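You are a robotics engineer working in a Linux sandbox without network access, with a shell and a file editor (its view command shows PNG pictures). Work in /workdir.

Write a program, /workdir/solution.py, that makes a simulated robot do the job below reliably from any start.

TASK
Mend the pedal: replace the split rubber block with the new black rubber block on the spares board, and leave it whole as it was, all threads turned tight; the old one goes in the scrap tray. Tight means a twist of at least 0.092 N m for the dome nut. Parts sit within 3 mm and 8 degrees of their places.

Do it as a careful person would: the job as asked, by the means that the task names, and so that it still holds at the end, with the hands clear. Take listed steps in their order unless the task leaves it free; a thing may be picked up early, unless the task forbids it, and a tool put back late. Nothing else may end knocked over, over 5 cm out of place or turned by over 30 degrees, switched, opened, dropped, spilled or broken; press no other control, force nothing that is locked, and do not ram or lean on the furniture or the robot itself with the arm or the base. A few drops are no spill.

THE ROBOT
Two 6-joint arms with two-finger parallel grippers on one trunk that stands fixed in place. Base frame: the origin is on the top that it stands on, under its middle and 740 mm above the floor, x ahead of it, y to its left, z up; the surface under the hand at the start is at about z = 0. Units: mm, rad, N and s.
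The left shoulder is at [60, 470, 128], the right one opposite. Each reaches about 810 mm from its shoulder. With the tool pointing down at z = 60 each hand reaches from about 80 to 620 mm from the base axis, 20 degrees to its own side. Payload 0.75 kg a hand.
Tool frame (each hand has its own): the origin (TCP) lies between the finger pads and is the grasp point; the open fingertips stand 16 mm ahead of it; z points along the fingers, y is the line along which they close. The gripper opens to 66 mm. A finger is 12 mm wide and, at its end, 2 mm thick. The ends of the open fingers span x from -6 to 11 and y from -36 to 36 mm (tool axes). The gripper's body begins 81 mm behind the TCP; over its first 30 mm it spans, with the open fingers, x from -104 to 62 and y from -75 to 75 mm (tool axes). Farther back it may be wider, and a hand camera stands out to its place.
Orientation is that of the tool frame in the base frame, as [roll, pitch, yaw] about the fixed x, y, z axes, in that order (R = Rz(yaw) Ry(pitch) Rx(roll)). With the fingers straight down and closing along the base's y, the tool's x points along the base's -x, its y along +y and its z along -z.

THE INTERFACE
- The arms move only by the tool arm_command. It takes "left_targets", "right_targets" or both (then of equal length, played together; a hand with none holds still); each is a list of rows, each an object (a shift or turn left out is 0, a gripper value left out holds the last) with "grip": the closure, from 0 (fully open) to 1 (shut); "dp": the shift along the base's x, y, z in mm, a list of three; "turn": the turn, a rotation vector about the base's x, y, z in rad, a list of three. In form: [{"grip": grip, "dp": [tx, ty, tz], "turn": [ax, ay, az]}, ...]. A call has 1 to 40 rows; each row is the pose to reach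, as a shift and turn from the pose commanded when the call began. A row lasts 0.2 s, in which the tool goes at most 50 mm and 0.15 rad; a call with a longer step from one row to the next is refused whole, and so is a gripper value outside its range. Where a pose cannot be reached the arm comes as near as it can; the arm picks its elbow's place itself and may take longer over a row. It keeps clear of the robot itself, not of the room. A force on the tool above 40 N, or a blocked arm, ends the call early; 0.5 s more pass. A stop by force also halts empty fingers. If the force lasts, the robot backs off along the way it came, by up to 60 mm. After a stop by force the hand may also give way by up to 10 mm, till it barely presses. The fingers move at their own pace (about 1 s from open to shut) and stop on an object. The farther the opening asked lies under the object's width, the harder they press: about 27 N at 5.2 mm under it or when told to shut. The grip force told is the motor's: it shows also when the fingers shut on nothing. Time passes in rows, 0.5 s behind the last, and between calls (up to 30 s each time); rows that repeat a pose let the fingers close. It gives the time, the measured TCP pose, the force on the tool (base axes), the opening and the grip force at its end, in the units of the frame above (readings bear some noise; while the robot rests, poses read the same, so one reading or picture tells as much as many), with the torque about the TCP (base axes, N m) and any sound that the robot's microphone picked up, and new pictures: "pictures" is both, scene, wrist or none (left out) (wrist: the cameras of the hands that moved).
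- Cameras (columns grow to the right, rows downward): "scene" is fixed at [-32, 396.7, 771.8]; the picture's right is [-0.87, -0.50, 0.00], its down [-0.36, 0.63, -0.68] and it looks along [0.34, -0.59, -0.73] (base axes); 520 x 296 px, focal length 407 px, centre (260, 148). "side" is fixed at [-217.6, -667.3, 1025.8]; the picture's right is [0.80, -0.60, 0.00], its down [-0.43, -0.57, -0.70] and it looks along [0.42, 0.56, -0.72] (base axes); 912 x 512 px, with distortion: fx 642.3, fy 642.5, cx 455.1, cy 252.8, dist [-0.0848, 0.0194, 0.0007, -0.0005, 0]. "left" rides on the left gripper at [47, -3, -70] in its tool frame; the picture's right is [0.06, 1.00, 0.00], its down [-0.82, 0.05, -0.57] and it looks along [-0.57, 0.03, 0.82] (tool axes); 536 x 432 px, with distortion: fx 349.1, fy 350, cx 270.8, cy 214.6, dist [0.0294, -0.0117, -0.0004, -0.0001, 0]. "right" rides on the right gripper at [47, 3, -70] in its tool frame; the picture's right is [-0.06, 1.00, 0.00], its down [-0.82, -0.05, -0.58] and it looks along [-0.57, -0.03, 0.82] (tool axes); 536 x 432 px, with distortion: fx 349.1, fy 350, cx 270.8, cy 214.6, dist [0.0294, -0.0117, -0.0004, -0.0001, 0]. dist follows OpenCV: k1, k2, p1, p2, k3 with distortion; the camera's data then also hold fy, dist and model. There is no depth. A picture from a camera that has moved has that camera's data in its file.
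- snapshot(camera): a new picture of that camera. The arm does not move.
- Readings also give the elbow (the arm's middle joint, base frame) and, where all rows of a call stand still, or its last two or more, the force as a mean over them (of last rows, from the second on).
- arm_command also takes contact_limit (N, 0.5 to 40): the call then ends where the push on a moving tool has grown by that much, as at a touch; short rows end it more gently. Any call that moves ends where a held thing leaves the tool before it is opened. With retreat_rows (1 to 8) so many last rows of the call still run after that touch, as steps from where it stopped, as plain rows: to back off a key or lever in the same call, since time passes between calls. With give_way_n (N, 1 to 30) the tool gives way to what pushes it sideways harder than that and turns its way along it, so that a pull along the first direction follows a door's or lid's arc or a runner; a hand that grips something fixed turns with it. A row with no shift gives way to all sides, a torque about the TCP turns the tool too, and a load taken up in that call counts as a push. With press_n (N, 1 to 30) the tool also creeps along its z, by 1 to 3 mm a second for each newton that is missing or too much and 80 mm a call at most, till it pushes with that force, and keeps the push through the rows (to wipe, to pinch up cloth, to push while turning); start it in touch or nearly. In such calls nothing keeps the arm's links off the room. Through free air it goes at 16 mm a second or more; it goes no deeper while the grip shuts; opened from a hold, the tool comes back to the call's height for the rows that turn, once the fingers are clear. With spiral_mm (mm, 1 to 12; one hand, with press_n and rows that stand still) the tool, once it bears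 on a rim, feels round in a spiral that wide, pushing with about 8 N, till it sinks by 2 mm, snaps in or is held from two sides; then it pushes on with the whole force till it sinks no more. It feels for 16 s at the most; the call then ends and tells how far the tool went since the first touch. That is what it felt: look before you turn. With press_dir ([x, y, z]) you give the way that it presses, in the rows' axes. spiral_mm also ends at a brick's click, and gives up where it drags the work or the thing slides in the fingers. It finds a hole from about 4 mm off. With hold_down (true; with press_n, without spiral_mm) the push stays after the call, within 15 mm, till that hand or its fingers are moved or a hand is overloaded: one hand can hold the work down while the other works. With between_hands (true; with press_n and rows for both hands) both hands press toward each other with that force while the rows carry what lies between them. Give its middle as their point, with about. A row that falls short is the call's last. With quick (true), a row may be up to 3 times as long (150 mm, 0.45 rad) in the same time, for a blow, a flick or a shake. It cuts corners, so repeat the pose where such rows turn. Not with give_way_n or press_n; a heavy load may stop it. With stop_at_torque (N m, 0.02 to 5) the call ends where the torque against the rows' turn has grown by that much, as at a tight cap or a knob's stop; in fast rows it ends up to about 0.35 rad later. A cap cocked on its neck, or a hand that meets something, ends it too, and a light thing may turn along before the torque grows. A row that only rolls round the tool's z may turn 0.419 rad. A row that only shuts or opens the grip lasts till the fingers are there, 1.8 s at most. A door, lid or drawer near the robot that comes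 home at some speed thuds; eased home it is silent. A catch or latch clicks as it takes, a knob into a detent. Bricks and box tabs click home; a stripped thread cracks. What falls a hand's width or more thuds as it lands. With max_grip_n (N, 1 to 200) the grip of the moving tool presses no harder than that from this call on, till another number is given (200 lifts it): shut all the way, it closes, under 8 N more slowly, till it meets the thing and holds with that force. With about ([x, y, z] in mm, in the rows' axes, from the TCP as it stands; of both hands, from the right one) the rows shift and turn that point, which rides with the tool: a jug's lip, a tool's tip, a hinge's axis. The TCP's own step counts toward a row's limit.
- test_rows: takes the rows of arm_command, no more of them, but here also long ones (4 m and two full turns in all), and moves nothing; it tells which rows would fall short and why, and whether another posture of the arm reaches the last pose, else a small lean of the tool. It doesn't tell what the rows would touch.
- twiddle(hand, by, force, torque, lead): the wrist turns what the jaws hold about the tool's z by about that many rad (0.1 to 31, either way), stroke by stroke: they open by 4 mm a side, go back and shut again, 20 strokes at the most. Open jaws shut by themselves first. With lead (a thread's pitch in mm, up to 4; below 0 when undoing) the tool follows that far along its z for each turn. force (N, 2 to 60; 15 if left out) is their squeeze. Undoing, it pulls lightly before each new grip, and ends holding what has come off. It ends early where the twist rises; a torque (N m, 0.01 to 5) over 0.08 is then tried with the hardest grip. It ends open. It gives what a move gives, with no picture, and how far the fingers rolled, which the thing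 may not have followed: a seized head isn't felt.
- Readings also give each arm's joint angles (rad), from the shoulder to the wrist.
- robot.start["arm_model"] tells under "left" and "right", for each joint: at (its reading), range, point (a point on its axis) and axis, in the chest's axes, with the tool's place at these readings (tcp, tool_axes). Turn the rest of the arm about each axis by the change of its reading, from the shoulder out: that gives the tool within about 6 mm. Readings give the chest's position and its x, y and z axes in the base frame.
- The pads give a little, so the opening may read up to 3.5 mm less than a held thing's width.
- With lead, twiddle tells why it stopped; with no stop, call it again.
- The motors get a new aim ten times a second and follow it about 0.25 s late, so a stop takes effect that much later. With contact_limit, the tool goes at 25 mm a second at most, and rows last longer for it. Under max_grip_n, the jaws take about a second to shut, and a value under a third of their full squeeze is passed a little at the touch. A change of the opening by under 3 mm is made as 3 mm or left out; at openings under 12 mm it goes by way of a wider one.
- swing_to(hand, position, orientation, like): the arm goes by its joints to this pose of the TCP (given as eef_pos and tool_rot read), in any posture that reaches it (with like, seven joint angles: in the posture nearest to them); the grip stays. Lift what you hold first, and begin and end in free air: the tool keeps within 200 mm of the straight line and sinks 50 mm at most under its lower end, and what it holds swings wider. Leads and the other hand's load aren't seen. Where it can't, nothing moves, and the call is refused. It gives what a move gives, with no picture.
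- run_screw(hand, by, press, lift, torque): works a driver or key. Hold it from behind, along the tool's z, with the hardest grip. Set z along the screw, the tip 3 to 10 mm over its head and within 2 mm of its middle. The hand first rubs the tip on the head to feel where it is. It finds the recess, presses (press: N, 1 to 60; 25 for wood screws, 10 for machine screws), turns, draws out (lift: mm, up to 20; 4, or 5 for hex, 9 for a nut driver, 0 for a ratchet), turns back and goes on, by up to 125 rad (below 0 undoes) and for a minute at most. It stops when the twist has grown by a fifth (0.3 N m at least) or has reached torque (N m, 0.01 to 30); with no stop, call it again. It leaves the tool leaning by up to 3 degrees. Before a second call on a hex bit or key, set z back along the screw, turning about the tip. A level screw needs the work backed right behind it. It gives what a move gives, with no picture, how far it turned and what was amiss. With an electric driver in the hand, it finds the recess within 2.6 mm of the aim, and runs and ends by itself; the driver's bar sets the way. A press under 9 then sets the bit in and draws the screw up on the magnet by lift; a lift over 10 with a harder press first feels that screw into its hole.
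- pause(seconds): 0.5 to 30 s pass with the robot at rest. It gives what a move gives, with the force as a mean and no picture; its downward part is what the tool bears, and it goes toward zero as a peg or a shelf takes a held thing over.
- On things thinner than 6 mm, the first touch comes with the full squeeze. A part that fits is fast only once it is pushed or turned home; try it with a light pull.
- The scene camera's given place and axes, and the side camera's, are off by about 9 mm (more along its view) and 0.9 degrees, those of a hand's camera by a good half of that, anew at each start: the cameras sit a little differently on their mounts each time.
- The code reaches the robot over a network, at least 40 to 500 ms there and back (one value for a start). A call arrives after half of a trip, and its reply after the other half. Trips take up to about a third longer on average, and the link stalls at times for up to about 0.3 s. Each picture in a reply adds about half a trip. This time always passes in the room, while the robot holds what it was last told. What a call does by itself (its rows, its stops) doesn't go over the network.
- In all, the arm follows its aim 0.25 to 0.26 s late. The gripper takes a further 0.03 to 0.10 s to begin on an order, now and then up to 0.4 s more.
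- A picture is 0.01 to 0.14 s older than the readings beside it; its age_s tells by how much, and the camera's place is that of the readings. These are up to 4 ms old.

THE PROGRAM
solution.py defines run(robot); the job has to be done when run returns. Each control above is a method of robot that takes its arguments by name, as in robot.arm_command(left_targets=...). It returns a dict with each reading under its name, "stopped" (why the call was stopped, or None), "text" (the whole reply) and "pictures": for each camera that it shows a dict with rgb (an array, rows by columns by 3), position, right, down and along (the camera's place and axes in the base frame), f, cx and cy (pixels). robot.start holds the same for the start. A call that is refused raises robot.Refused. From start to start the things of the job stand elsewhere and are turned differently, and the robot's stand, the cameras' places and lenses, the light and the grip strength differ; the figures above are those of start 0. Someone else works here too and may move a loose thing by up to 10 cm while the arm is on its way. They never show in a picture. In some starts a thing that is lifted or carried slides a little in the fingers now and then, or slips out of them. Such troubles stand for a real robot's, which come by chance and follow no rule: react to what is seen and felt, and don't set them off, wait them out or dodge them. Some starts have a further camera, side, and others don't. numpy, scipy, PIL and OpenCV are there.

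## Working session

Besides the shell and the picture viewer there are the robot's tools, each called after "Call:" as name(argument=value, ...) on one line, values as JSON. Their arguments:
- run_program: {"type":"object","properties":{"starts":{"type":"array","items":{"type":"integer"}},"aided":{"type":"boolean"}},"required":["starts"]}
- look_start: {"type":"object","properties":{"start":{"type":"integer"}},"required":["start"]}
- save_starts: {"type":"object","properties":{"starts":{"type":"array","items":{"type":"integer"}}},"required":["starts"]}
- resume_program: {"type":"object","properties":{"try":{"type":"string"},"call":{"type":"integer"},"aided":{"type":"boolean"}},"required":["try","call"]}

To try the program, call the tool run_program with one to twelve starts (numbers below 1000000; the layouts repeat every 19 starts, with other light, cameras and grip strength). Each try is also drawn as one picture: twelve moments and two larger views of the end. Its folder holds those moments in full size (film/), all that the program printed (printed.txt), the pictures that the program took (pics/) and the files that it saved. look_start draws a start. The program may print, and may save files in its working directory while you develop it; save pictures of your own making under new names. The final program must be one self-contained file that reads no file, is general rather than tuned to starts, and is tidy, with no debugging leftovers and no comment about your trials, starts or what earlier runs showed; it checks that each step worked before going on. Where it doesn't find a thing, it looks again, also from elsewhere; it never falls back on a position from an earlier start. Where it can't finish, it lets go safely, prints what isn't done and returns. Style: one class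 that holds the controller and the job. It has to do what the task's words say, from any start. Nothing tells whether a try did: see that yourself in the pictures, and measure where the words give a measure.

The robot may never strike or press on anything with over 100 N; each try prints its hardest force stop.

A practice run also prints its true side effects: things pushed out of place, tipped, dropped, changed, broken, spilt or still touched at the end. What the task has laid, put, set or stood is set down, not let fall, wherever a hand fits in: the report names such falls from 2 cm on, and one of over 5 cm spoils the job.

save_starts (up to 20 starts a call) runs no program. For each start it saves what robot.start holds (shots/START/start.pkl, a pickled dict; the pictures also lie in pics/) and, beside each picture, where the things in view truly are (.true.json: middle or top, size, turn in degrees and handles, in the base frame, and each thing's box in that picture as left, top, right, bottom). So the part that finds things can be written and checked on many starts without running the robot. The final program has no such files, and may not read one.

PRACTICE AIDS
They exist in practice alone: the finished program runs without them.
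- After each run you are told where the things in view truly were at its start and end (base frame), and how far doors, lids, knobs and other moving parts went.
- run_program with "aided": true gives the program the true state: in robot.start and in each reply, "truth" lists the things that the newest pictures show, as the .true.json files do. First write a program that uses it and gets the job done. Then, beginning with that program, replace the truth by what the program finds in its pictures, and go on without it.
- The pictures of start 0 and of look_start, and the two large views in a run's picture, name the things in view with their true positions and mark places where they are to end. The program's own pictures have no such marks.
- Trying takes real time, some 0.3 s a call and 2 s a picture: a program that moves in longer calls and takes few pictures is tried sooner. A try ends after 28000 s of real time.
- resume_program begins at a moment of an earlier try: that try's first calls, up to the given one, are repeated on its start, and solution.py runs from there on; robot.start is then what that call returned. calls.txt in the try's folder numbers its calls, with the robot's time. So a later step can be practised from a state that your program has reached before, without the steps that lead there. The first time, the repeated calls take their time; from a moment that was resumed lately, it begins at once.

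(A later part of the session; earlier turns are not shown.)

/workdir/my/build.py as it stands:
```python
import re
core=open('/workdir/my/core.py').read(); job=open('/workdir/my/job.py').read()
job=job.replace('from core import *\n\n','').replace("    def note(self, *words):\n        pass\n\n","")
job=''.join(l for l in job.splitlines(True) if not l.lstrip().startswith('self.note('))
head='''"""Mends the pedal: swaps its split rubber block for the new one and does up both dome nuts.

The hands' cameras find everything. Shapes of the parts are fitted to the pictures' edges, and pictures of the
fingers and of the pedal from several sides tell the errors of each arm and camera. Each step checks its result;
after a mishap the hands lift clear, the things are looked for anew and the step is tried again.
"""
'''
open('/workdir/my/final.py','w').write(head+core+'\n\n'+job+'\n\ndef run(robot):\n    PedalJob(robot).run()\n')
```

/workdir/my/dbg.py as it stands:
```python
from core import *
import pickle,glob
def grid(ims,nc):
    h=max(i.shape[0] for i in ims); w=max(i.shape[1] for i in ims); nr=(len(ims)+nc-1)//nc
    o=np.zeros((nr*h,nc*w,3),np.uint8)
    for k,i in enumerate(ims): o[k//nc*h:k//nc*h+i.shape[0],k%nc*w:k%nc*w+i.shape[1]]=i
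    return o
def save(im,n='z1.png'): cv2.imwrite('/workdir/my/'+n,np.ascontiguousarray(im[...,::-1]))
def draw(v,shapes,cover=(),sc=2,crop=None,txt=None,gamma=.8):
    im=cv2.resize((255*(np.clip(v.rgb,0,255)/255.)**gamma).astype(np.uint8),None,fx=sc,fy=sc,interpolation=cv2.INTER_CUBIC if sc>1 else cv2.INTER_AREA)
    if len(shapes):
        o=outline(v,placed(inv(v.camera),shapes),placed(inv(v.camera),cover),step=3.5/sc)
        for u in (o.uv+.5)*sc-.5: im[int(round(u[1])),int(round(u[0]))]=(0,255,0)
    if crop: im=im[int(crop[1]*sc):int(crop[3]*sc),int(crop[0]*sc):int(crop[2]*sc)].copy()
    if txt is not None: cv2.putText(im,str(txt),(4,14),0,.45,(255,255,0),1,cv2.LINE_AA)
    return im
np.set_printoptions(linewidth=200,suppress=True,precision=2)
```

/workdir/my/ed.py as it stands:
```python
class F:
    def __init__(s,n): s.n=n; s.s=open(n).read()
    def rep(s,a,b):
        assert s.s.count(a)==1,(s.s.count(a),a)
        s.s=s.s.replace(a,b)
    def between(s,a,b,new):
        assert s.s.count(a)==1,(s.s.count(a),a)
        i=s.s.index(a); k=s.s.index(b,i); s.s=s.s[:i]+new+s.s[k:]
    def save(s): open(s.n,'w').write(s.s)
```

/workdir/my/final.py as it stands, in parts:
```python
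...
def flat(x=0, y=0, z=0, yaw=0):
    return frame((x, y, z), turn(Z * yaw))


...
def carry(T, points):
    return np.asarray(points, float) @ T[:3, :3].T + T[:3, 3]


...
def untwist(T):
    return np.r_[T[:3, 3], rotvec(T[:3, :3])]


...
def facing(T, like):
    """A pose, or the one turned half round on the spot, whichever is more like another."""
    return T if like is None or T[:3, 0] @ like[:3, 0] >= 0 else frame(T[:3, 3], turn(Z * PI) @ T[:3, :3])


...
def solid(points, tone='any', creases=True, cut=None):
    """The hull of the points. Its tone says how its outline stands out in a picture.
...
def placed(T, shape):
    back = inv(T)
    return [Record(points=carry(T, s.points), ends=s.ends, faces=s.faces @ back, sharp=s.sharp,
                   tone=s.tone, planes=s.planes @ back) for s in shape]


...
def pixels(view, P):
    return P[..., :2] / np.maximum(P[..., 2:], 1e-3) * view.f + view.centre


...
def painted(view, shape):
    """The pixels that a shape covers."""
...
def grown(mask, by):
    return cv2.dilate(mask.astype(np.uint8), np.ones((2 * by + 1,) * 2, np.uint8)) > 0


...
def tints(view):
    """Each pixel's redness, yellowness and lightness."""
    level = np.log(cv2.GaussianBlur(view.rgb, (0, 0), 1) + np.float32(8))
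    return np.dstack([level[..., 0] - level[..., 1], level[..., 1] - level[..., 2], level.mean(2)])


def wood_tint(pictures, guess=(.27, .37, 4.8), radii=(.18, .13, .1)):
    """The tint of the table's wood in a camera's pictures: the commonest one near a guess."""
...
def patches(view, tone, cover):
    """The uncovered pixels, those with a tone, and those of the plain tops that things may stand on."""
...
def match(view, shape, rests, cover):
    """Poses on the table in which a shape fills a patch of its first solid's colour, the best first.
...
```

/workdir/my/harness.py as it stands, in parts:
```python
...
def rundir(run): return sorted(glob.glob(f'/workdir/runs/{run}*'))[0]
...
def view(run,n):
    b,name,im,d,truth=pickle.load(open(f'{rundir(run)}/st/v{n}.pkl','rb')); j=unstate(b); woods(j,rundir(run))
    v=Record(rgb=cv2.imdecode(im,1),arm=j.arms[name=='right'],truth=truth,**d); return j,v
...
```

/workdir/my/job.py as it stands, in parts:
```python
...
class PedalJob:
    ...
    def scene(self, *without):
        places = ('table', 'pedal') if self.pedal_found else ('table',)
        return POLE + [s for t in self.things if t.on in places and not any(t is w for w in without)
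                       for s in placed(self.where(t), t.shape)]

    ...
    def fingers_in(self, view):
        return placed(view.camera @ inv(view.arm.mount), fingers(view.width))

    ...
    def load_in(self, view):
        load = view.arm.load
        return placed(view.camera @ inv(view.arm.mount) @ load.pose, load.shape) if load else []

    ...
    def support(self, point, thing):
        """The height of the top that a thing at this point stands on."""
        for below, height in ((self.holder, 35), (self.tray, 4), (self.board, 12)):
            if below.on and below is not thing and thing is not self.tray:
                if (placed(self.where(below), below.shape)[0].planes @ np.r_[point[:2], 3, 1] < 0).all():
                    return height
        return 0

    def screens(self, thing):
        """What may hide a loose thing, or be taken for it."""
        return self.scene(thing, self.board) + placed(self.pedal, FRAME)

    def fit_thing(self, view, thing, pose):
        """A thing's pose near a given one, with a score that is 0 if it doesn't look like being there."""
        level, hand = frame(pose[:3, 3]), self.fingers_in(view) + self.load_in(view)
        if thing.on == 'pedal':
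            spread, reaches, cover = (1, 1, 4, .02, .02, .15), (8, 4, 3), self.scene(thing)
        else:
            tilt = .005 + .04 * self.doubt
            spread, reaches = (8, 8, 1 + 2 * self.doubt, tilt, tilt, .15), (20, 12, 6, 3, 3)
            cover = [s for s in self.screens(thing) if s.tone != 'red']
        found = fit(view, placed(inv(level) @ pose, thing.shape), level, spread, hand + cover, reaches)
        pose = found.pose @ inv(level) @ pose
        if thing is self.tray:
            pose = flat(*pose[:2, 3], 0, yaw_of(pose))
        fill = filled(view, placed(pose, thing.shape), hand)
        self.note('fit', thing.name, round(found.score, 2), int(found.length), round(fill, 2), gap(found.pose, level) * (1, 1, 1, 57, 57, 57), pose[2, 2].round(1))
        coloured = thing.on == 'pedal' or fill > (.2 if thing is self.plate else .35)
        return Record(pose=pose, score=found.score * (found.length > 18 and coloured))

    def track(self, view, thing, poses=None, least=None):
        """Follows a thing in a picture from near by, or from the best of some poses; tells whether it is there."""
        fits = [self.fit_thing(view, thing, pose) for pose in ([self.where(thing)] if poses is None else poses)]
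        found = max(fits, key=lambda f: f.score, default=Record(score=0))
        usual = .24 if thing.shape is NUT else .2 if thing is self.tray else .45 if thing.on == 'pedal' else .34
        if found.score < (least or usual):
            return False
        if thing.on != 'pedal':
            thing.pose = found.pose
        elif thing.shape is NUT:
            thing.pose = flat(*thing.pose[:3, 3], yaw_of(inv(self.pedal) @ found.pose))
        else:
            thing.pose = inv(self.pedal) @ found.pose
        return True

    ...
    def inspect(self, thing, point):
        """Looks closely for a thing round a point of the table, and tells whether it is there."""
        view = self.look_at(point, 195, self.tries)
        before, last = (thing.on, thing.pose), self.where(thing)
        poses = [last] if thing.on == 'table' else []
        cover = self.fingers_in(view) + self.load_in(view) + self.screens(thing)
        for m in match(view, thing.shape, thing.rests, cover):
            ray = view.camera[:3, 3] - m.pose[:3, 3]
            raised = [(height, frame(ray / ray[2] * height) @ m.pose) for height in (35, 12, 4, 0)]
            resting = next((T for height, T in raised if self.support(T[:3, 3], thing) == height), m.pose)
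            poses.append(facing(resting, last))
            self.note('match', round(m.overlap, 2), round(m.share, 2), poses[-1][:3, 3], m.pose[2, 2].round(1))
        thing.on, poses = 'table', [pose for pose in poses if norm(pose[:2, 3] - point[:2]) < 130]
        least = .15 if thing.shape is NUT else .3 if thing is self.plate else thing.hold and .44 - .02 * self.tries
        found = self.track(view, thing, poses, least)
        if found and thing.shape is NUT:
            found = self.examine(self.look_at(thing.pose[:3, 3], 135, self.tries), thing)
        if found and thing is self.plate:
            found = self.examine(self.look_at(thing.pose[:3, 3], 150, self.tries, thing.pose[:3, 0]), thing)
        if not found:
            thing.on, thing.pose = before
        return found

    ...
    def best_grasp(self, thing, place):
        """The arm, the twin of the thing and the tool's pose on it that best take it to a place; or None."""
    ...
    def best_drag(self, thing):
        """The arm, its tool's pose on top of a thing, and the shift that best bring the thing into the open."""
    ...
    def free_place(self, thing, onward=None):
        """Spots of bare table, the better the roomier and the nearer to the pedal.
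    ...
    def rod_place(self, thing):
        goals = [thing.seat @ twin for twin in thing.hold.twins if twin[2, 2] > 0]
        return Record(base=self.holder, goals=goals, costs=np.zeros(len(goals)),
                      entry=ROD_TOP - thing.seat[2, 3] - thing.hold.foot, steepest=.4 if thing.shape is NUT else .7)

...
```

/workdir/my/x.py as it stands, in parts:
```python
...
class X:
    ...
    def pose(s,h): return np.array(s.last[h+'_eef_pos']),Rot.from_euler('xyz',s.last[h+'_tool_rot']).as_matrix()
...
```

```bash
cd /workdir; grep -v "arm [lr] " runs/056_start4008/log.txt | cut -c1-160 | head -70; cd my; cat > /tmp/v.py <<'E'
from harness import *
import re
ns=[int(f.split('/v')[-1][:-4]) for f in glob.glob(rundir('056_start4008')+'/st/v[0-9]*.pkl')]; ns.sort(); print(ns)
ims=[]
for n in ns:
    j,v=view('056_start4008',n)
    P=carry(inv(v.camera),np.array([333,40,41.])); u=pixels(v,P)
    if P[2]<230 and (u>20).all() and (u<v.size-20).all() and len(ims)<12:
        ims.append(draw(v,placed(flat(333,40,35,np.radians(-87)),PLATE),sc=.75,txt=n))
save(grid(ims,4))
E
PYTHONPATH=. python /tmp/v.py
```

```text
STEP 8 put_on ['end plate'] after call 335 t 611.9
#337 snapshot {'camera': 'left'}
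#339 snapshot {'camera': 'left'}
    pedal 0.68 323 [ 0.09  0.29 -0.56  0.08 -0.01  0.1 ]
    fit end plate 0.29 195 0.92 [ 0.94  0.52 -1.96 -0.65 -0.24 -0.97] 1.0
#341 snapshot {'camera': 'left'}
#344 snapshot {'camera': 'left'}
#346 snapshot {'camera': 'left'}
#348 snapshot {'camera': 'left'}
#350 snapshot {'camera': 'left'}
#354 snapshot {'camera': 'right'}
#356 snapshot {'camera': 'right'}
#358 snapshot {'camera': 'right'}
#360 snapshot {'camera': 'right'}
#363 snapshot {'camera': 'left'}
#366 snapshot {'camera': 'right'}
    TROUBLE the end plate is not to be seen
#367 pause {'seconds': 0.5}
#369 swi l r0  t 677.8 p [269.1, 403.6, 302.8] F [0.7, 0.2, 0.9] Tz -0.03 w 66.1 g 0.1 q6 -0.042 
#372 swi r r0  t 683.4 p [261.6, -330.8, 234.3] F [0.3, -0.3, 2.1] Tz -0.03 w 66.1 g 0.1 q6 0.106 
#375 snapshot {'camera': 'left'}
#377 snapshot {'camera': 'left'}
    pedal 0.69 316 [-0.14 -0.07 -0.46 -0.14 -0.02  0.01]
    fit end plate 0.3 174 0.93 [ 1.2   0.76 -2.67 -0.34  0.09 -2.44] 1.0
#379 snapshot {'camera': 'left'}
#382 snapshot {'camera': 'left'}
#384 snapshot {'camera': 'left'}
#386 snapshot {'camera': 'left'}
#388 snapshot {'camera': 'left'}
#392 snapshot {'camera': 'right'}
#394 snapshot {'camera': 'right'}
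#396 snapshot {'camera': 'right'}
#398 snapshot {'camera': 'right'}
#401 snapshot {'camera': 'left'}
#404 snapshot {'camera': 'right'}
    TROUBLE the end plate is not to be seen
#405 pause {'seconds': 0.5}
#407 swi l r0  t 754.7 p [272.7, 401.6, 300.9] F [-0.9, -0.7, 1.2] Tz -0.02 w 65.8 g 0.1 q6 -0.042 
#410 swi r r0  t 759.1 p [243.6, -341.9, 234.1] F [-0.2, 0.4, 0.5] Tz 0.02 w 66.1 g 0.1 q6 0.122 
#413 snapshot {'camera': 'left'}
#415 snapshot {'camera': 'left'}
    pedal 0.64 355 [-0.89 -0.1  -0.41  0.08  0.16  0.28]
    fit end plate 0.37 257 0.81 [-0.58 -1.01  0.67 -0.2  -0.08  0.08] 1.0
#417 snapshot {'camera': 'left'}
#420 snapshot {'camera': 'left'}
#422 snapshot {'camera': 'left'}
#424 snapshot {'camera': 'left'}
#426 snapshot {'camera': 'left'}
#430 snapshot {'camera': 'right'}
#432 snapshot {'camera': 'right'}
#434 snapshot {'camera': 'right'}
#436 snapshot {'camera': 'right'}
#439 snapshot {'camera': 'left'}
#442 snapshot {'camera': 'right'}
    TROUBLE the end plate is not to be seen
#443 pause {'seconds': 0.5}
#445 swi l r0  t 832.6 p [269.8, 402.1, 301.8] F [0.8, -0.6, 0.6] Tz -0.04 w 65.8 g 0.1 q6 -0.04 
#448 swi r r0  t 837.8 p [290.8, -314.9, 234.2] F [0.4, 0.8, 0.6] Tz 0.01 w 65.8 g 0.1 q6 0.103 
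#451 snapshot {'camera': 'left'}
#453 snapshot {'camera': 'left'}
    pedal 0.67 322 [-0.92  0.14 -0.37  0.15  0.1   0.23]
    fit end plate 0.41 231 0.79 [-0.09 -0.45  1.76  0.15 -0.18 -0.1 ] 1.0
#455 snapshot {'camera': 'left'}
#458 snapshot {'camera': 'left'}
#460 snapshot {'camera': 'left'}
#462 snapshot {'camera': 'left'}
#464 snapshot {'camera': 'left'}
#468 snapshot {'camera': 'right'}
#470 snapshot {'camera': 'right'}
#472 snapshot {'camera': 'right'}Traceback (most recent call last):
  File "/tmp/v.py", line 1, in <module>
    from harness import *
  File "/workdir/my/harness.py", line 2, in <module>
    from dbg import *
  File "/workdir/my/dbg.py", line 1, in <module>
    from core import *
  File "/workdir/my/core.py", line 4, in <module>
    import cv2
ModuleNotFoundError: No module named 'cv2'
```

View /workdir/my/z1.png

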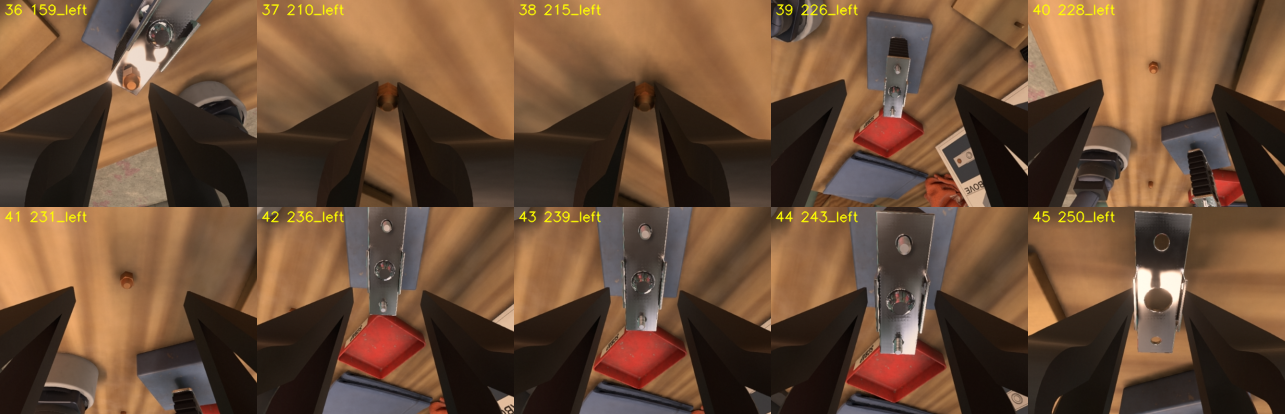

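```bash
cd /workdir/my; cp /tmp/v.py t51.py; python t51.py
```

```text
[337, 339, 341, 344, 346, 348, 350, 354, 356, 358, 360, 363, 366, 375, 377, 379, 382, 384, 386, 388, 392, 394, 396, 398, 401, 404, 413, 415, 417, 420, 422, 424, 426, 430, 432, 434, 436, 439, 442, 451, 453, 455, 458, 460, 462, 464, 468, 470, 472, 474, 477, 480, 489, 491, 493, 496, 498, 500, 502, 506, 508, 510, 512, 515, 518, 527, 529, 531, 534, 536, 538, 540, 544, 546, 548, 550, 553, 556, 565, 567, 569, 572, 574, 576, 578, 582, 584, 586, 588, 591, 594]
```

View /workdir/my/z1.png

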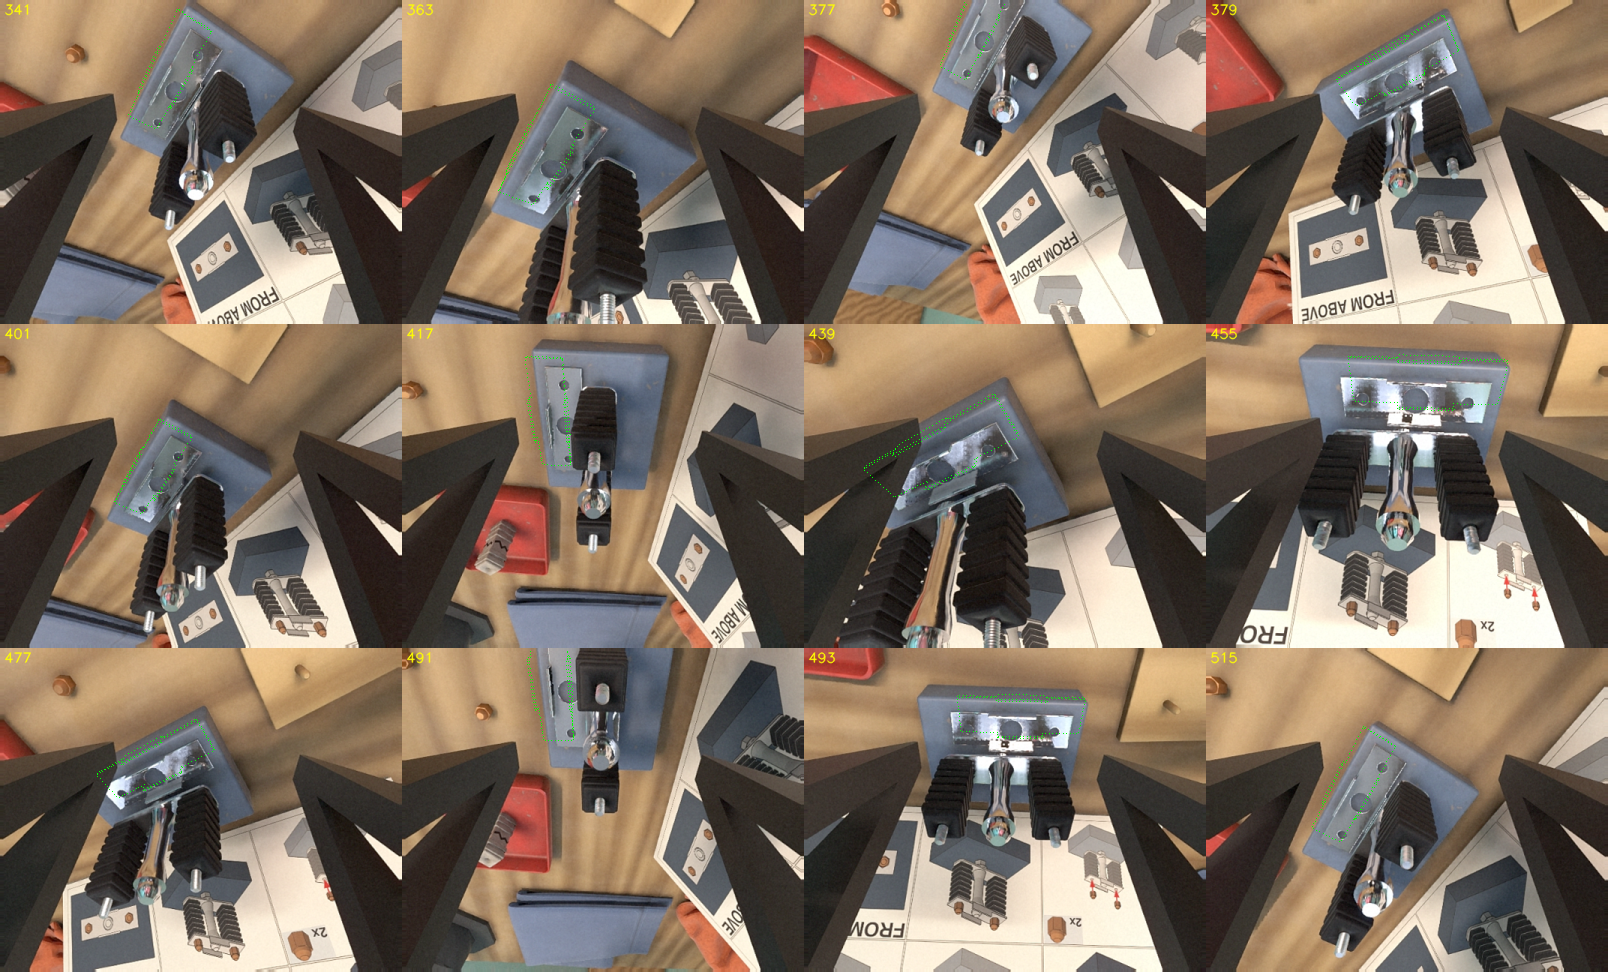

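```bash
cd /workdir/my; cat > t52.py <<'E'
from harness import *
ims=[]
for n in (341,363,379,401,417,455,477,493):
    j,v=view('056_start4008',n); t=j.plate
    cover=j.fingers_in(v)+j.screens(t); m=patches(v,'grey',cover)
    im=v.rgb.copy(); im[m.own]=im[m.own]*.5+(0,120,0); im[~m.clear]//=3
    ms=match(v,t.shape,t.rests,cover); print(n,[( (inv(j.pedal)@x.pose)[:3,3].round(),round(x.overlap,2),round(x.share,2)) for x in ms])
    on=t.on; t.on='table'; j.note=lambda *a:None
    fs=[j.fit_thing(v,t,j.pedal@flat(x,y,35,a)@r) for y in(-32,32) for x in(-15,15) for a in(-.25,0,.25) for r in t.rests]
    fs.sort(key=lambda f:-f.score)
    print('    ',[(round(f.score,2),(inv(j.pedal)@f.pose)[:3,3].round()) for f in fs[:3]],'other side',max([round(f.score,2) for f in fs if (inv(j.pedal)@f.pose)[1,3]*(inv(j.pedal)@fs[0].pose)[1,3]<0]))
    v.rgb=im; ims.append(draw(v,placed(fs[0].pose,PLATE),sc=.75,txt=n))
save(grid(ims,4))
E
python t52.py
```

```text
341 []
     [(np.float64(0.51), array([-18., -27.,  35.])), (np.float64(0.5), array([-18., -27.,  35.])), (np.float64(0.49), array([ -9., -27.,  46.]))] other side 0.41
363 []
     [(np.float64(0.42), array([-21.,  37.,  46.])), (np.float64(0.39), array([-10., -27.,  45.])), (np.float64(0.37), array([-10., -27.,  45.]))] other side 0.39
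379 []
     [(np.float64(0.49), array([-17., -27.,  35.])), (np.float64(0.48), array([-17., -28.,  46.])), (np.float64(0.48), array([-18.,  33.,  35.]))] other side 0.48
401 []
     [(np.float64(0.58), array([ -7., -27.,  35.])), (np.float64(0.47), array([-11., -27.,  45.])), (np.float64(0.46), array([-11., -27.,  45.]))] other side 0.42
417 []
     [(np.float64(0.67), array([-10., -25.,  46.])), (np.float64(0.65), array([ -8., -25.,  35.])), (np.float64(0.5), array([-20., -25.,  44.]))] other side 0.4
455 []
     [(np.float64(0.45), array([-10., -32.,  49.])), (np.float64(0.33), array([-17., -31.,  35.])), (np.float64(0.31), array([ 18., -30.,  35.]))] other side 0.0
477 []
     [(np.float64(0.7), array([ -7., -27.,  36.])), (np.float64(0.6), array([ -7., -25.,  42.])), (np.float64(0.57), array([ -6., -26.,  35.]))] other side 0.35
493 []
     [(np.float64(0.48), array([-15., -26.,  37.])), (np.float64(0.46), array([-10., -32.,  55.])), (np.float64(0.41), array([ 15., -32.,  46.]))] other side 0.0
```

View /workdir/my/z1.png

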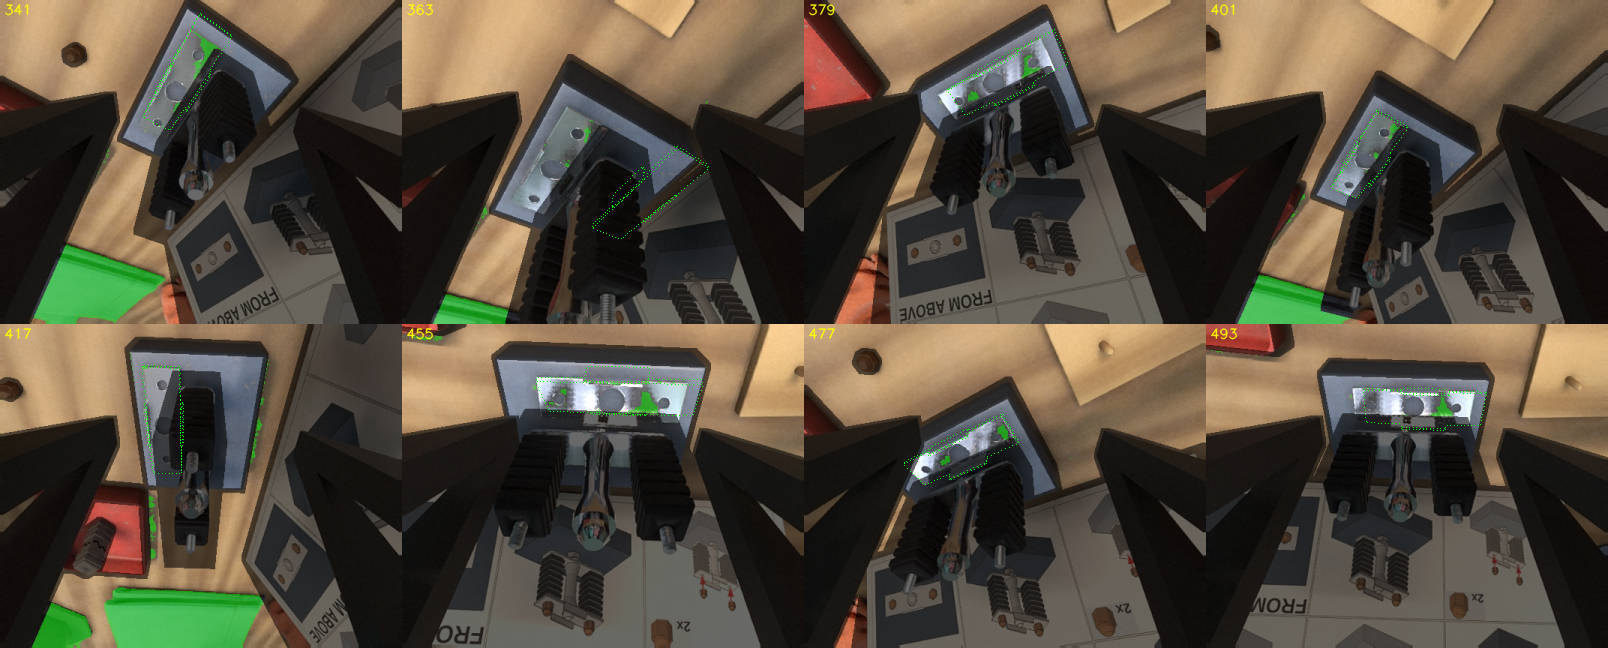

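```bash
cd /workdir/my; cat > t53.py <<'E'
from harness import *
def blu(v):
    p=tints(v); red,yellow,light=cv2.split(p-np.float32(wood_tint([p],v.arm.wood,(.07,)))); return red+yellow
for n in (341,363,379,401,417,455,477,493):
    j,v=view('056_start4008',n); t=j.plate
    m=patches(v,'grey',j.fingers_in(v)+j.screens(t)); b=blu(v)
    top=painted(v,placed(j.pedal,[solid(box(124,94,34,35))]))&m.clear; pl=painted(v,placed(j.pedal@flat(-7,-27,35),PLATE))
    print(n,'holder',np.percentile(b[top&~grown(pl,3)],[5,50,95]).round(2),'plate',np.percentile(b[top&pl],[5,25,50,75,95]).round(2),'median all',np.median(b[top]).round(2))
for run in sorted(glob.glob('/workdir/runs/04[7]_start*')+glob.glob('/workdir/runs/039_start*')):
    run=run.split('/')[-1]; ns=sorted(int(f.split('/v')[-1][:-4]) for f in glob.glob(rundir(run)+'/st/v[0-9]*.pkl'))
    R=[]
    for n in ns[26::9]:
        j,v=view(run,n); m=patches(v,'grey',j.fingers_in(v)+j.load_in(v)+j.scene(j.board)+placed(j.pedal,FRAME)); b=blu(v)
        top=painted(v,placed(j.pedal,[solid(box(120,90,34,35))]))&m.clear
        if top.sum()>1500: R.append(np.percentile(b[top],[5,50,90]))
    R=np.array(R); print(run,len(R),'median',R[:,1].min().round(2),R[:,1].max().round(2),'p90-median',(R[:,2]-R[:,1]).round(2))
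E
python t53.py
```

```text
341 holder [-0.89 -0.82 -0.71] plate [-0.75 -0.67 -0.63 -0.6  -0.53] median all -0.72
363 holder [-0.94 -0.87 -0.76] plate [-0.83 -0.81 -0.73 -0.7  -0.59] median all -0.81
379 holder [-0.91 -0.81 -0.72] plate [-0.8  -0.78 -0.74 -0.69 -0.54] median all -0.77
401 holder [-0.93 -0.86 -0.76] plate [-0.82 -0.8  -0.74 -0.7  -0.57] median all -0.8
417 holder [-0.98 -0.86 -0.69] plate [-0.74 -0.69 -0.67 -0.65 -0.61] median all -0.82
455 holder [-0.86 -0.79 -0.69] plate [-0.8  -0.78 -0.73 -0.65 -0.51] median all -0.76
477 holder [-0.92 -0.84 -0.75] plate [-0.84 -0.79 -0.75 -0.69 -0.55] median all -0.78
493 holder [-0.87 -0.8  -0.71] plate [-0.8  -0.77 -0.73 -0.67 -0.54] median all -0.76
039_start200 7 median -0.85 -0.68 p90-median [0.12 0.05 0.11 0.03 0.11 0.06 0.09]
039_start201 5 median -0.88 -0.72 p90-median [0.07 0.13 0.16 0.23 0.09]
039_start202 4 median -0.9 -0.7 p90-median [0.03 0.09 0.21 0.11]
039_start203 2 median -0.73 -0.72 p90-median [0.02 0.13]
039_start204 6 median -0.85 -0.61 p90-median [0.03 0.14 0.11 0.08 0.15 0.08]
039_start205 5 median -0.72 -0.61 p90-median [0.04 0.1  0.06 0.04 0.06]
039_start206 6 median -0.87 -0.62 p90-median [0.03 0.1  0.05 0.09 0.24 0.05]
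039_start207 4 median -0.78 -0.7 p90-median [0.03 0.18 0.05 0.16]
039_start208 2 median -0.77 -0.68 p90-median [0.04 0.12]
039_start209 5 median -0.86 -0.72 p90-median [0.06 0.05 0.06 0.04 0.05]
047_start300 4 median -0.84 -0.64 p90-median [0.05 0.13 0.05 0.29]
047_start301 4 median -0.8 -0.63 p90-median [0.03 0.16 0.1  0.12]
047_start302 6 median -0.82 -0.74 p90-median [0.02 0.02 0.1  0.05 0.18 0.11]
047_start303 4 median -0.83 -0.73 p90-median [0.05 0.09 0.04 0.05]
047_start304 6 median -0.79 -0.69 p90-median [0.05 0.03 0.04 0.04 0.13 0.04]
047_start305 6 median -0.86 -0.73 p90-median [0.03 0.26 0.05 0.19 0.04 0.06]
047_start306 4 median -0.86 -0.61 p90-median [0.03 0.12 0.16 0.06]
047_start307 4 median -0.84 -0.68 p90-median [0.03 0.1  0.06 0.11]
047_start308 3 median -0.88 -0.71 p90-median [0.15 0.23 0.08]
047_start309 6 median -0.87 -0.66 p90-median [0.1  0.19 0.08 0.06 0.03 0.09]
```

```bash
cd /workdir/my; cat > t54.py <<'E'
from harness import *
import time
j,v=view('056_start4008',477); t=j.plate; j.note=lambda *a:None; j.tries=1
for x,y,a in ((-7,-27,0),(10,-32,.2),(-7,27,0),(0,-40,0),(30,-30,.5)):
    t.on='table'; t.pose=j.pedal@flat(x,y,35,a); t0=time.time()
    g=j.best_grasp(t,j.rod_place(t)) or j.best_grasp(t,j.free_place(t,j.rod_place(t)))
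    print((x,y,a),'grasp',g and (g[0].name,untwist(g[2])))
    if not g:
        try:
            arm,T,s=j.best_drag(t); print('   drag',arm.name,T[:3,2],(inv(j.pedal)[:3,:3]@s),round(time.time()-t0,1))
        except RuntimeError as e: print('  ',e)
t.pose=j.pedal@flat(z=121)
for n in (341,363,379,401,417,439,455,477,493,515,531,553,569,591):
    j,v=view('056_start4008',n); t=j.plate; t.on='table'; j.note=lambda *a:None; j.tries=1; t0=time.time()
    fs=[j.fit_thing(v,t,j.pedal@flat(x,y,35,a)@r) for y in(-30,30) for x in range(-24,25,8) for a in(-.2,0,.2) for r in t.rests[:1]]
    fs.sort(key=lambda f:-f.score)
    print(n,[(round(float(f.score),2),(inv(j.pedal)@f.pose)[:3,3].round()) for f in fs[:2]],'other side',max([round(f.score,2) for f in fs if (inv(j.pedal)@f.pose)[1,3]>0]),round(time.time()-t0,1))
E
python t54.py
```

```text
(-7, -27, 0) grasp None
   drag left [ 0.61  0.01 -0.79] [ -2.35 -59.95  -0.1 ] 7.1
(10, -32, 0.2) grasp None
   drag left [ 0.56 -0.   -0.83] [ -2.35 -59.95  -0.1 ] 6.5
(-7, 27, 0) grasp None
   no hand gets at the end plate
(0, -40, 0) grasp None
   drag right [ 0.52 -0.   -0.85] [ 20.77 -56.29  -0.03] 5.9
(30, -30, 0.5) grasp None
   drag left [ 0.56 -0.   -0.83] [-37.68 -81.73  -0.23] 5.1
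341 [(0.56, array([ -7., -27.,  35.])), (0.56, array([ -7., -27.,  35.]))] other side 0.37 1.9
363 [(0.49, array([ -6., -26.,  35.])), (0.49, array([ -6., -27.,  35.]))] other side 0.36 2.3
379 [(0.68, array([ -7., -27.,  35.])), (0.67, array([ -7., -27.,  35.]))] other side 0.48 1.9
401 [(0.58, array([ -7., -27.,  35.])), (0.58, array([ -7., -27.,  35.]))] other side 0.33 2.1
417 [(0.64, array([ -7., -25.,  35.])), (0.64, array([ -8., -25.,  35.]))] other side 0.31 1.8
439 [(0.69, array([ -7., -26.,  35.])), (0.65, array([ -7., -27.,  35.]))] other side 0.47 1.9
455 [(0.73, array([ -7., -26.,  35.])), (0.72, array([ -7., -26.,  35.]))] other side 0.0 1.7
477 [(0.69, array([ -7., -27.,  36.])), (0.68, array([ -7., -27.,  35.]))] other side 0.45 2.3
493 [(0.74, array([ -6., -27.,  35.])), (0.74, array([ -6., -27.,  35.]))] other side 0.0 2.1
515 [(0.58, array([ -6., -28.,  34.])), (0.58, array([ -6., -28.,  34.]))] other side 0.39 2.4
531 [(0.89, array([ -7., -26.,  35.])), (0.89, array([ -7., -26.,  35.]))] other side 0.44 1.8
553 [(0.63, array([ -7., -27.,  35.])), (0.63, array([ -7., -27.,  35.]))] other side 0.22 1.9
569 [(0.81, array([ -7., -26.,  35.])), (0.81, array([ -7., -26.,  35.]))] other side 0.45 1.6
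591 [(0.72, array([ -8., -26.,  35.])), (0.72, array([ -8., -26.,  35.]))] other side 0.32 2.1
```

```bash
cd /workdir/my; grep -n "def fit_thing" -A22 job.py | tail -12; cat > /tmp/e.py <<'E'
from ed import F
f=F('job.py')
f.rep('''        return Record(pose=pose, score=found.score * (found.length > 18 and coloured))
''','''        among_like_edges = thing is self.plate and thing.on == 'table' and self.support(pose[:3, 3], thing) == 35
        return Record(pose=pose, score=found.score * (found.length > 18 and coloured) - .2 * among_like_edges)
''')
f.rep('''            poses.append(facing(resting, last))
''','''            poses.append(facing(resting, last))
        if thing is self.plate:  # on the holder it mirrors the blue, and only its edges show it
            spots = itertools.product(range(-24, 25, 8), (-30, 30), [35], (-.2, 0, .2))
            poses += [self.pedal @ flat(*spot) @ rest for spot in spots for rest in thing.rests]
''')
f.rep(""".45 if thing.on == 'pedal'""",""".47 if thing.on == 'pedal'""")
f.save()
E
PYTHONPATH=. python /tmp/e.py && python build.py && awk 'length>120' final.py; cat ../solution.py
```

```text
483-        if thing is self.tray:
484-            pose = flat(*pose[:2, 3], 0, yaw_of(pose))
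485-        fill = filled(view, placed(pose, thing.shape), hand)
486-        self.note('fit', thing.name, round(found.score, 2), int(found.length), round(fill, 2), gap(found.pose, level) * (1, 1, 1, 57, 57, 57), pose[2, 2].round(1))
487-        coloured = thing.on == 'pedal' or fill > (.2 if thing is self.plate else .35)
488-        return Record(pose=pose, score=found.score * (found.length > 18 and coloured))
489-
490-    def track(self, view, thing, poses=None, least=None):
491-        """Follows a thing in a picture from near by, or from the best of some poses; tells whether it is there."""
492-        fits = [self.fit_thing(view, thing, pose) for pose in ([self.where(thing)] if poses is None else poses)]
493-        found = max(fits, key=lambda f: f.score, default=Record(score=0))
494-        usual = .24 if thing.shape is NUT else .2 if thing is self.tray else .45 if thing.on == 'pedal' else .34
import sys; sys.path.insert(0,'/workdir/my')
from harness import *
def run(robot):
    j,arm=restore_at('054_start4008',335,robot)
    j.stop=9; j.holder.sure=False
    go(j)
```

Call:
resume_program(try="054_start4008", call=335)

```text
start 4008: the program ran to its end; ended at 621 s after 6 calls; force stops 0; side effects: none; picture: runs/057_start4008/film.png
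truly, at the start (base frame, mm): pedal holder middle [360.0, 34.0, 67.0], turned -87.0 degrees; black rubber block middle [358.0, 68.0, 88.0], turned -87.0 degrees; black rubber block middle [315.0, 190.0, 45.0], turned -128.0 degrees; pedal end plate middle [360.0, 34.0, 126.0], turned -87.0 degrees; dome nut middle [358.0, 68.0, 132.0], turned -87.0 degrees; dome nut middle [362.0, 0.0, 132.0], turned -87.0 degrees; split rubber block middle [362.0, 0.0, 88.0], turned -87.0 degrees; scrap tray top [245.0, -137.0, 4.0], turned -92.0 degrees; scrap tray middle [245.0, -137.0, 15.0], turned -92.0 degrees; spares board middle [268.0, 223.0, 16.0], turned -84.0 degrees; pedal leaflet middle [542.0, 20.0, 133.0], turned -89.0 degrees; folded orange t-shirt middle [360.0, 457.0, 31.0], turned -89.0 degrees; folded orange t-shirt middle [368.0, 462.0, 10.0], turned -91.0 degrees; folded blue shorts middle [361.0, -460.0, 24.0], turned -89.0 degrees
truly, at the end (base frame, mm): pedal holder middle [360.0, 34.0, 67.0], turned -87.0 degrees; black rubber block middle [358.0, 67.0, 88.0], turned -87.0 degrees; black rubber block middle [362.0, -1.0, 88.0], turned 3.0 degrees; pedal end plate middle [333.0, 40.0, 41.0], turned -87.0 degrees; dome nut middle [249.0, 5.0, 8.0], turned -151.0 degrees; dome nut middle [190.0, 44.0, 8.0], turned -44.0 degrees; split rubber block middle [244.0, -136.0, 37.0], turned 44.0 degrees; scrap tray top [245.0, -137.0, 4.0], turned -92.0 degrees; spares board middle [268.0, 223.0, 16.0], turned -84.0 degrees; pedal leaflet middle [542.0, 20.0, 133.0], turned -89.0 degrees; scrap tray middle [245.0, -137.0, 15.0], turned -92.0 degrees; folded blue shorts middle [361.0, -460.0, 24.0], turned -89.0 degrees; folded blue shorts middle [367.0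, -454.0, 8.0], turned -91.0 degrees; folded orange t-shirt middle [360.0, 457.0, 31.0], turned -89.0 degrees; orange t-shirt middle [634.0, -355.0, 35.0], its own corners (two of the hem, then the upper outer ends) [[553.0, -350.0, 2.0], [629.0, -332.0, 1.0], [650.0, -453.0, 1.0], [573.0, -282.0, 3.0]], the middle of its top edge [726.0, -407.0, 2.0], 17% lying open
Traceback (most recent call last):
  File "/workdir/my/harness.py", line 87, in go
    try: j.run()
         ~~~~~^^
  File "/workdir/my/job.py", line 1207, in run
    while steps and self.attempt(*steps[0][1:]):
                    ~~~~~~~~~~~~^^^^^^^^^^^^^^^
  File "/workdir/my/harness.py", line 58, in attempt
    return super().attempt(step,*things)
           ~~~~~~~~~~~~~~~^^^^^^^^^^^^^^
  File "/workdir/my/job.py", line 1168, in attempt
    step(*things)
    ~~~~^^^^^^^^^
  File "/workdir/my/job.py", line 1124, in put_on
    self.find(thing)
    ~~~~~~~~~^^^^^^^
  File "/workdir/my/job.py", line 596, in find
    thing.sure = thing.sure or any(self.inspect(thing, point) for point in self.guesses(thing))
                               ~~~^^^^^^^^^^^^^^^^^^^^^^^^^^^^^^^^^^^^^^^^^^^^^^^^^^^^^^^^^^^^^
  File "/workdir/my/job.py", line 596, in <genexpr>
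    thing.sure = thing.sure or any(self.inspect(thing, point) for point in self.guesses(thing))
                                   ~~~~~~~~~~~~^^^^^^^^^^^^^^
  File "/workdir/my/job.py", line 563, in inspect
    self.note('match', round(m.overlap, 2), round(m.share, 2), poses[-1][:3, 3], m.pose[2, 2].round(1))
                             ^
UnboundLocalError: cannot access local variable 'm' where it is not associated with a value
```

```bash
cd /workdir/my; cat > /tmp/e.py <<'E'
from ed import F
f=F('job.py')
note="""            self.note('match', round(m.overlap, 2), round(m.share, 2), poses[-1][:3, 3], m.pose[2, 2].round(1))
"""
f.rep(note,'')
f.rep('''            poses.append(facing(resting, last))
''','''            poses.append(facing(resting, last))
'''+note)
f.save()
E
PYTHONPATH=. python /tmp/e.py && python build.py && awk 'length>120' final.py; grep -n "def inspect" -A28 final.py
```

```text
1067:    def inspect(self, thing, point):
1068-        """Looks closely for a thing round a point of the table, and tells whether it is there."""
1069-        view = self.look_at(point, 195, self.tries)
1070-        before, last = (thing.on, thing.pose), self.where(thing)
1071-        poses = [last] if thing.on == 'table' else []
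1072-        cover = self.fingers_in(view) + self.load_in(view) + self.screens(thing)
1073-        for m in match(view, thing.shape, thing.rests, cover):
1074-            ray = view.camera[:3, 3] - m.pose[:3, 3]
1075-            raised = [(height, frame(ray / ray[2] * height) @ m.pose) for height in (35, 12, 4, 0)]
1076-            resting = next((T for height, T in raised if self.support(T[:3, 3], thing) == height), m.pose)
1077-            poses.append(facing(resting, last))
1078-        if thing is self.plate:  # on the holder it mirrors the blue, and only its edges show it
1079-            spots = itertools.product(range(-24, 25, 8), (-30, 30), [35], (-.2, 0, .2))
1080-            poses += [self.pedal @ flat(*spot) @ rest for spot in spots for rest in thing.rests]
1081-        thing.on, poses = 'table', [pose for pose in poses if norm(pose[:2, 3] - point[:2]) < 130]
1082-        least = .15 if thing.shape is NUT else .3 if thing is self.plate else thing.hold and .44 - .02 * self.tries
1083-        found = self.track(view, thing, poses, least)
1084-        if found and thing.shape is NUT:
1085-            found = self.examine(self.look_at(thing.pose[:3, 3], 135, self.tries), thing)
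1086-        if found and thing is self.plate:
1087-            found = self.examine(self.look_at(thing.pose[:3, 3], 150, self.tries, thing.pose[:3, 0]), thing)
1088-        if not found:
1089-            thing.on, thing.pose = before
1090-        return found
1091-
1092-    def guesses(self, thing):
1093-        """Points round which a thing may be: where it was last, then where new pictures suggest."""
1094-        def was_taken(point):
1095-            return not self.free[cell_of(point)] and not self.support(point, thing)
```

Call:
resume_program(try="054_start4008", call=335)

```text
start 4008: the program ran to its end; ended at 1033 s after 188 calls; force stops 0; side effects: none; picture: runs/058_start4008/film.png
truly, at the start (base frame, mm): pedal holder middle [360.0, 34.0, 67.0], turned -87.0 degrees; black rubber block middle [358.0, 68.0, 88.0], turned -87.0 degrees; black rubber block middle [315.0, 190.0, 45.0], turned -128.0 degrees; pedal end plate middle [360.0, 34.0, 126.0], turned -87.0 degrees; dome nut middle [358.0, 68.0, 132.0], turned -87.0 degrees; dome nut middle [362.0, 0.0, 132.0], turned -87.0 degrees; split rubber block middle [362.0, 0.0, 88.0], turned -87.0 degrees; scrap tray top [245.0, -137.0, 4.0], turned -92.0 degrees; scrap tray middle [245.0, -137.0, 15.0], turned -92.0 degrees; spares board middle [268.0, 223.0, 16.0], turned -84.0 degrees; pedal leaflet middle [542.0, 20.0, 133.0], turned -89.0 degrees; folded orange t-shirt middle [360.0, 457.0, 31.0], turned -89.0 degrees; folded orange t-shirt middle [368.0, 462.0, 10.0], turned -91.0 degrees; folded blue shorts middle [361.0, -460.0, 24.0], turned -89.0 degrees
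truly, at the end (base frame, mm): pedal holder middle [360.0, 34.0, 67.0], turned -87.0 degrees; black rubber block middle [358.0, 67.0, 88.0], turned -87.0 degrees; black rubber block middle [362.0, -1.0, 88.0], turned 3.0 degrees; pedal end plate middle [218.0, 4.0, 6.0], turned -90.0 degrees; dome nut middle [197.0, -9.0, 8.0], turned -179.0 degrees; dome nut middle [190.0, 44.0, 8.0], turned -44.0 degrees; split rubber block middle [244.0, -136.0, 37.0], turned 44.0 degrees; scrap tray top [245.0, -137.0, 4.0], turned -92.0 degrees; scrap tray middle [245.0, -137.0, 15.0], turned -92.0 degrees; folded orange t-shirt middle [360.0, 457.0, 31.0], turned -89.0 degrees; folded orange t-shirt middle [368.0, 462.0, 10.0], turned -91.0 degrees; spares board middle [268.0, 223.0, 16.0], turned -84.0 degrees; pedal leaflet middle [542.0, 20.0, 133.0], turned -89.0 degrees; blue shorts middle [622.0, 416.0, 34.0], its own corners (two of the hem, then the upper outer ends) [[573.0, 425.0, 1.0], [580.0, 306.0, 1.0], [688.0, 294.0, 4.0], [714.0, 443.0, 3.0]], the middle of its top edge [642.0, 338.0, 1.0], 18% lying open
Trouble: the end plate is not to be seen.
Trouble: the end plate is not to be seen.
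Trouble: the end plate is not to be seen.
Trouble: the right hand has no free way.
Trouble: the right hand has no free way.
Trouble: the right hand has no free way.
Trouble: the right hand has no free way.
```

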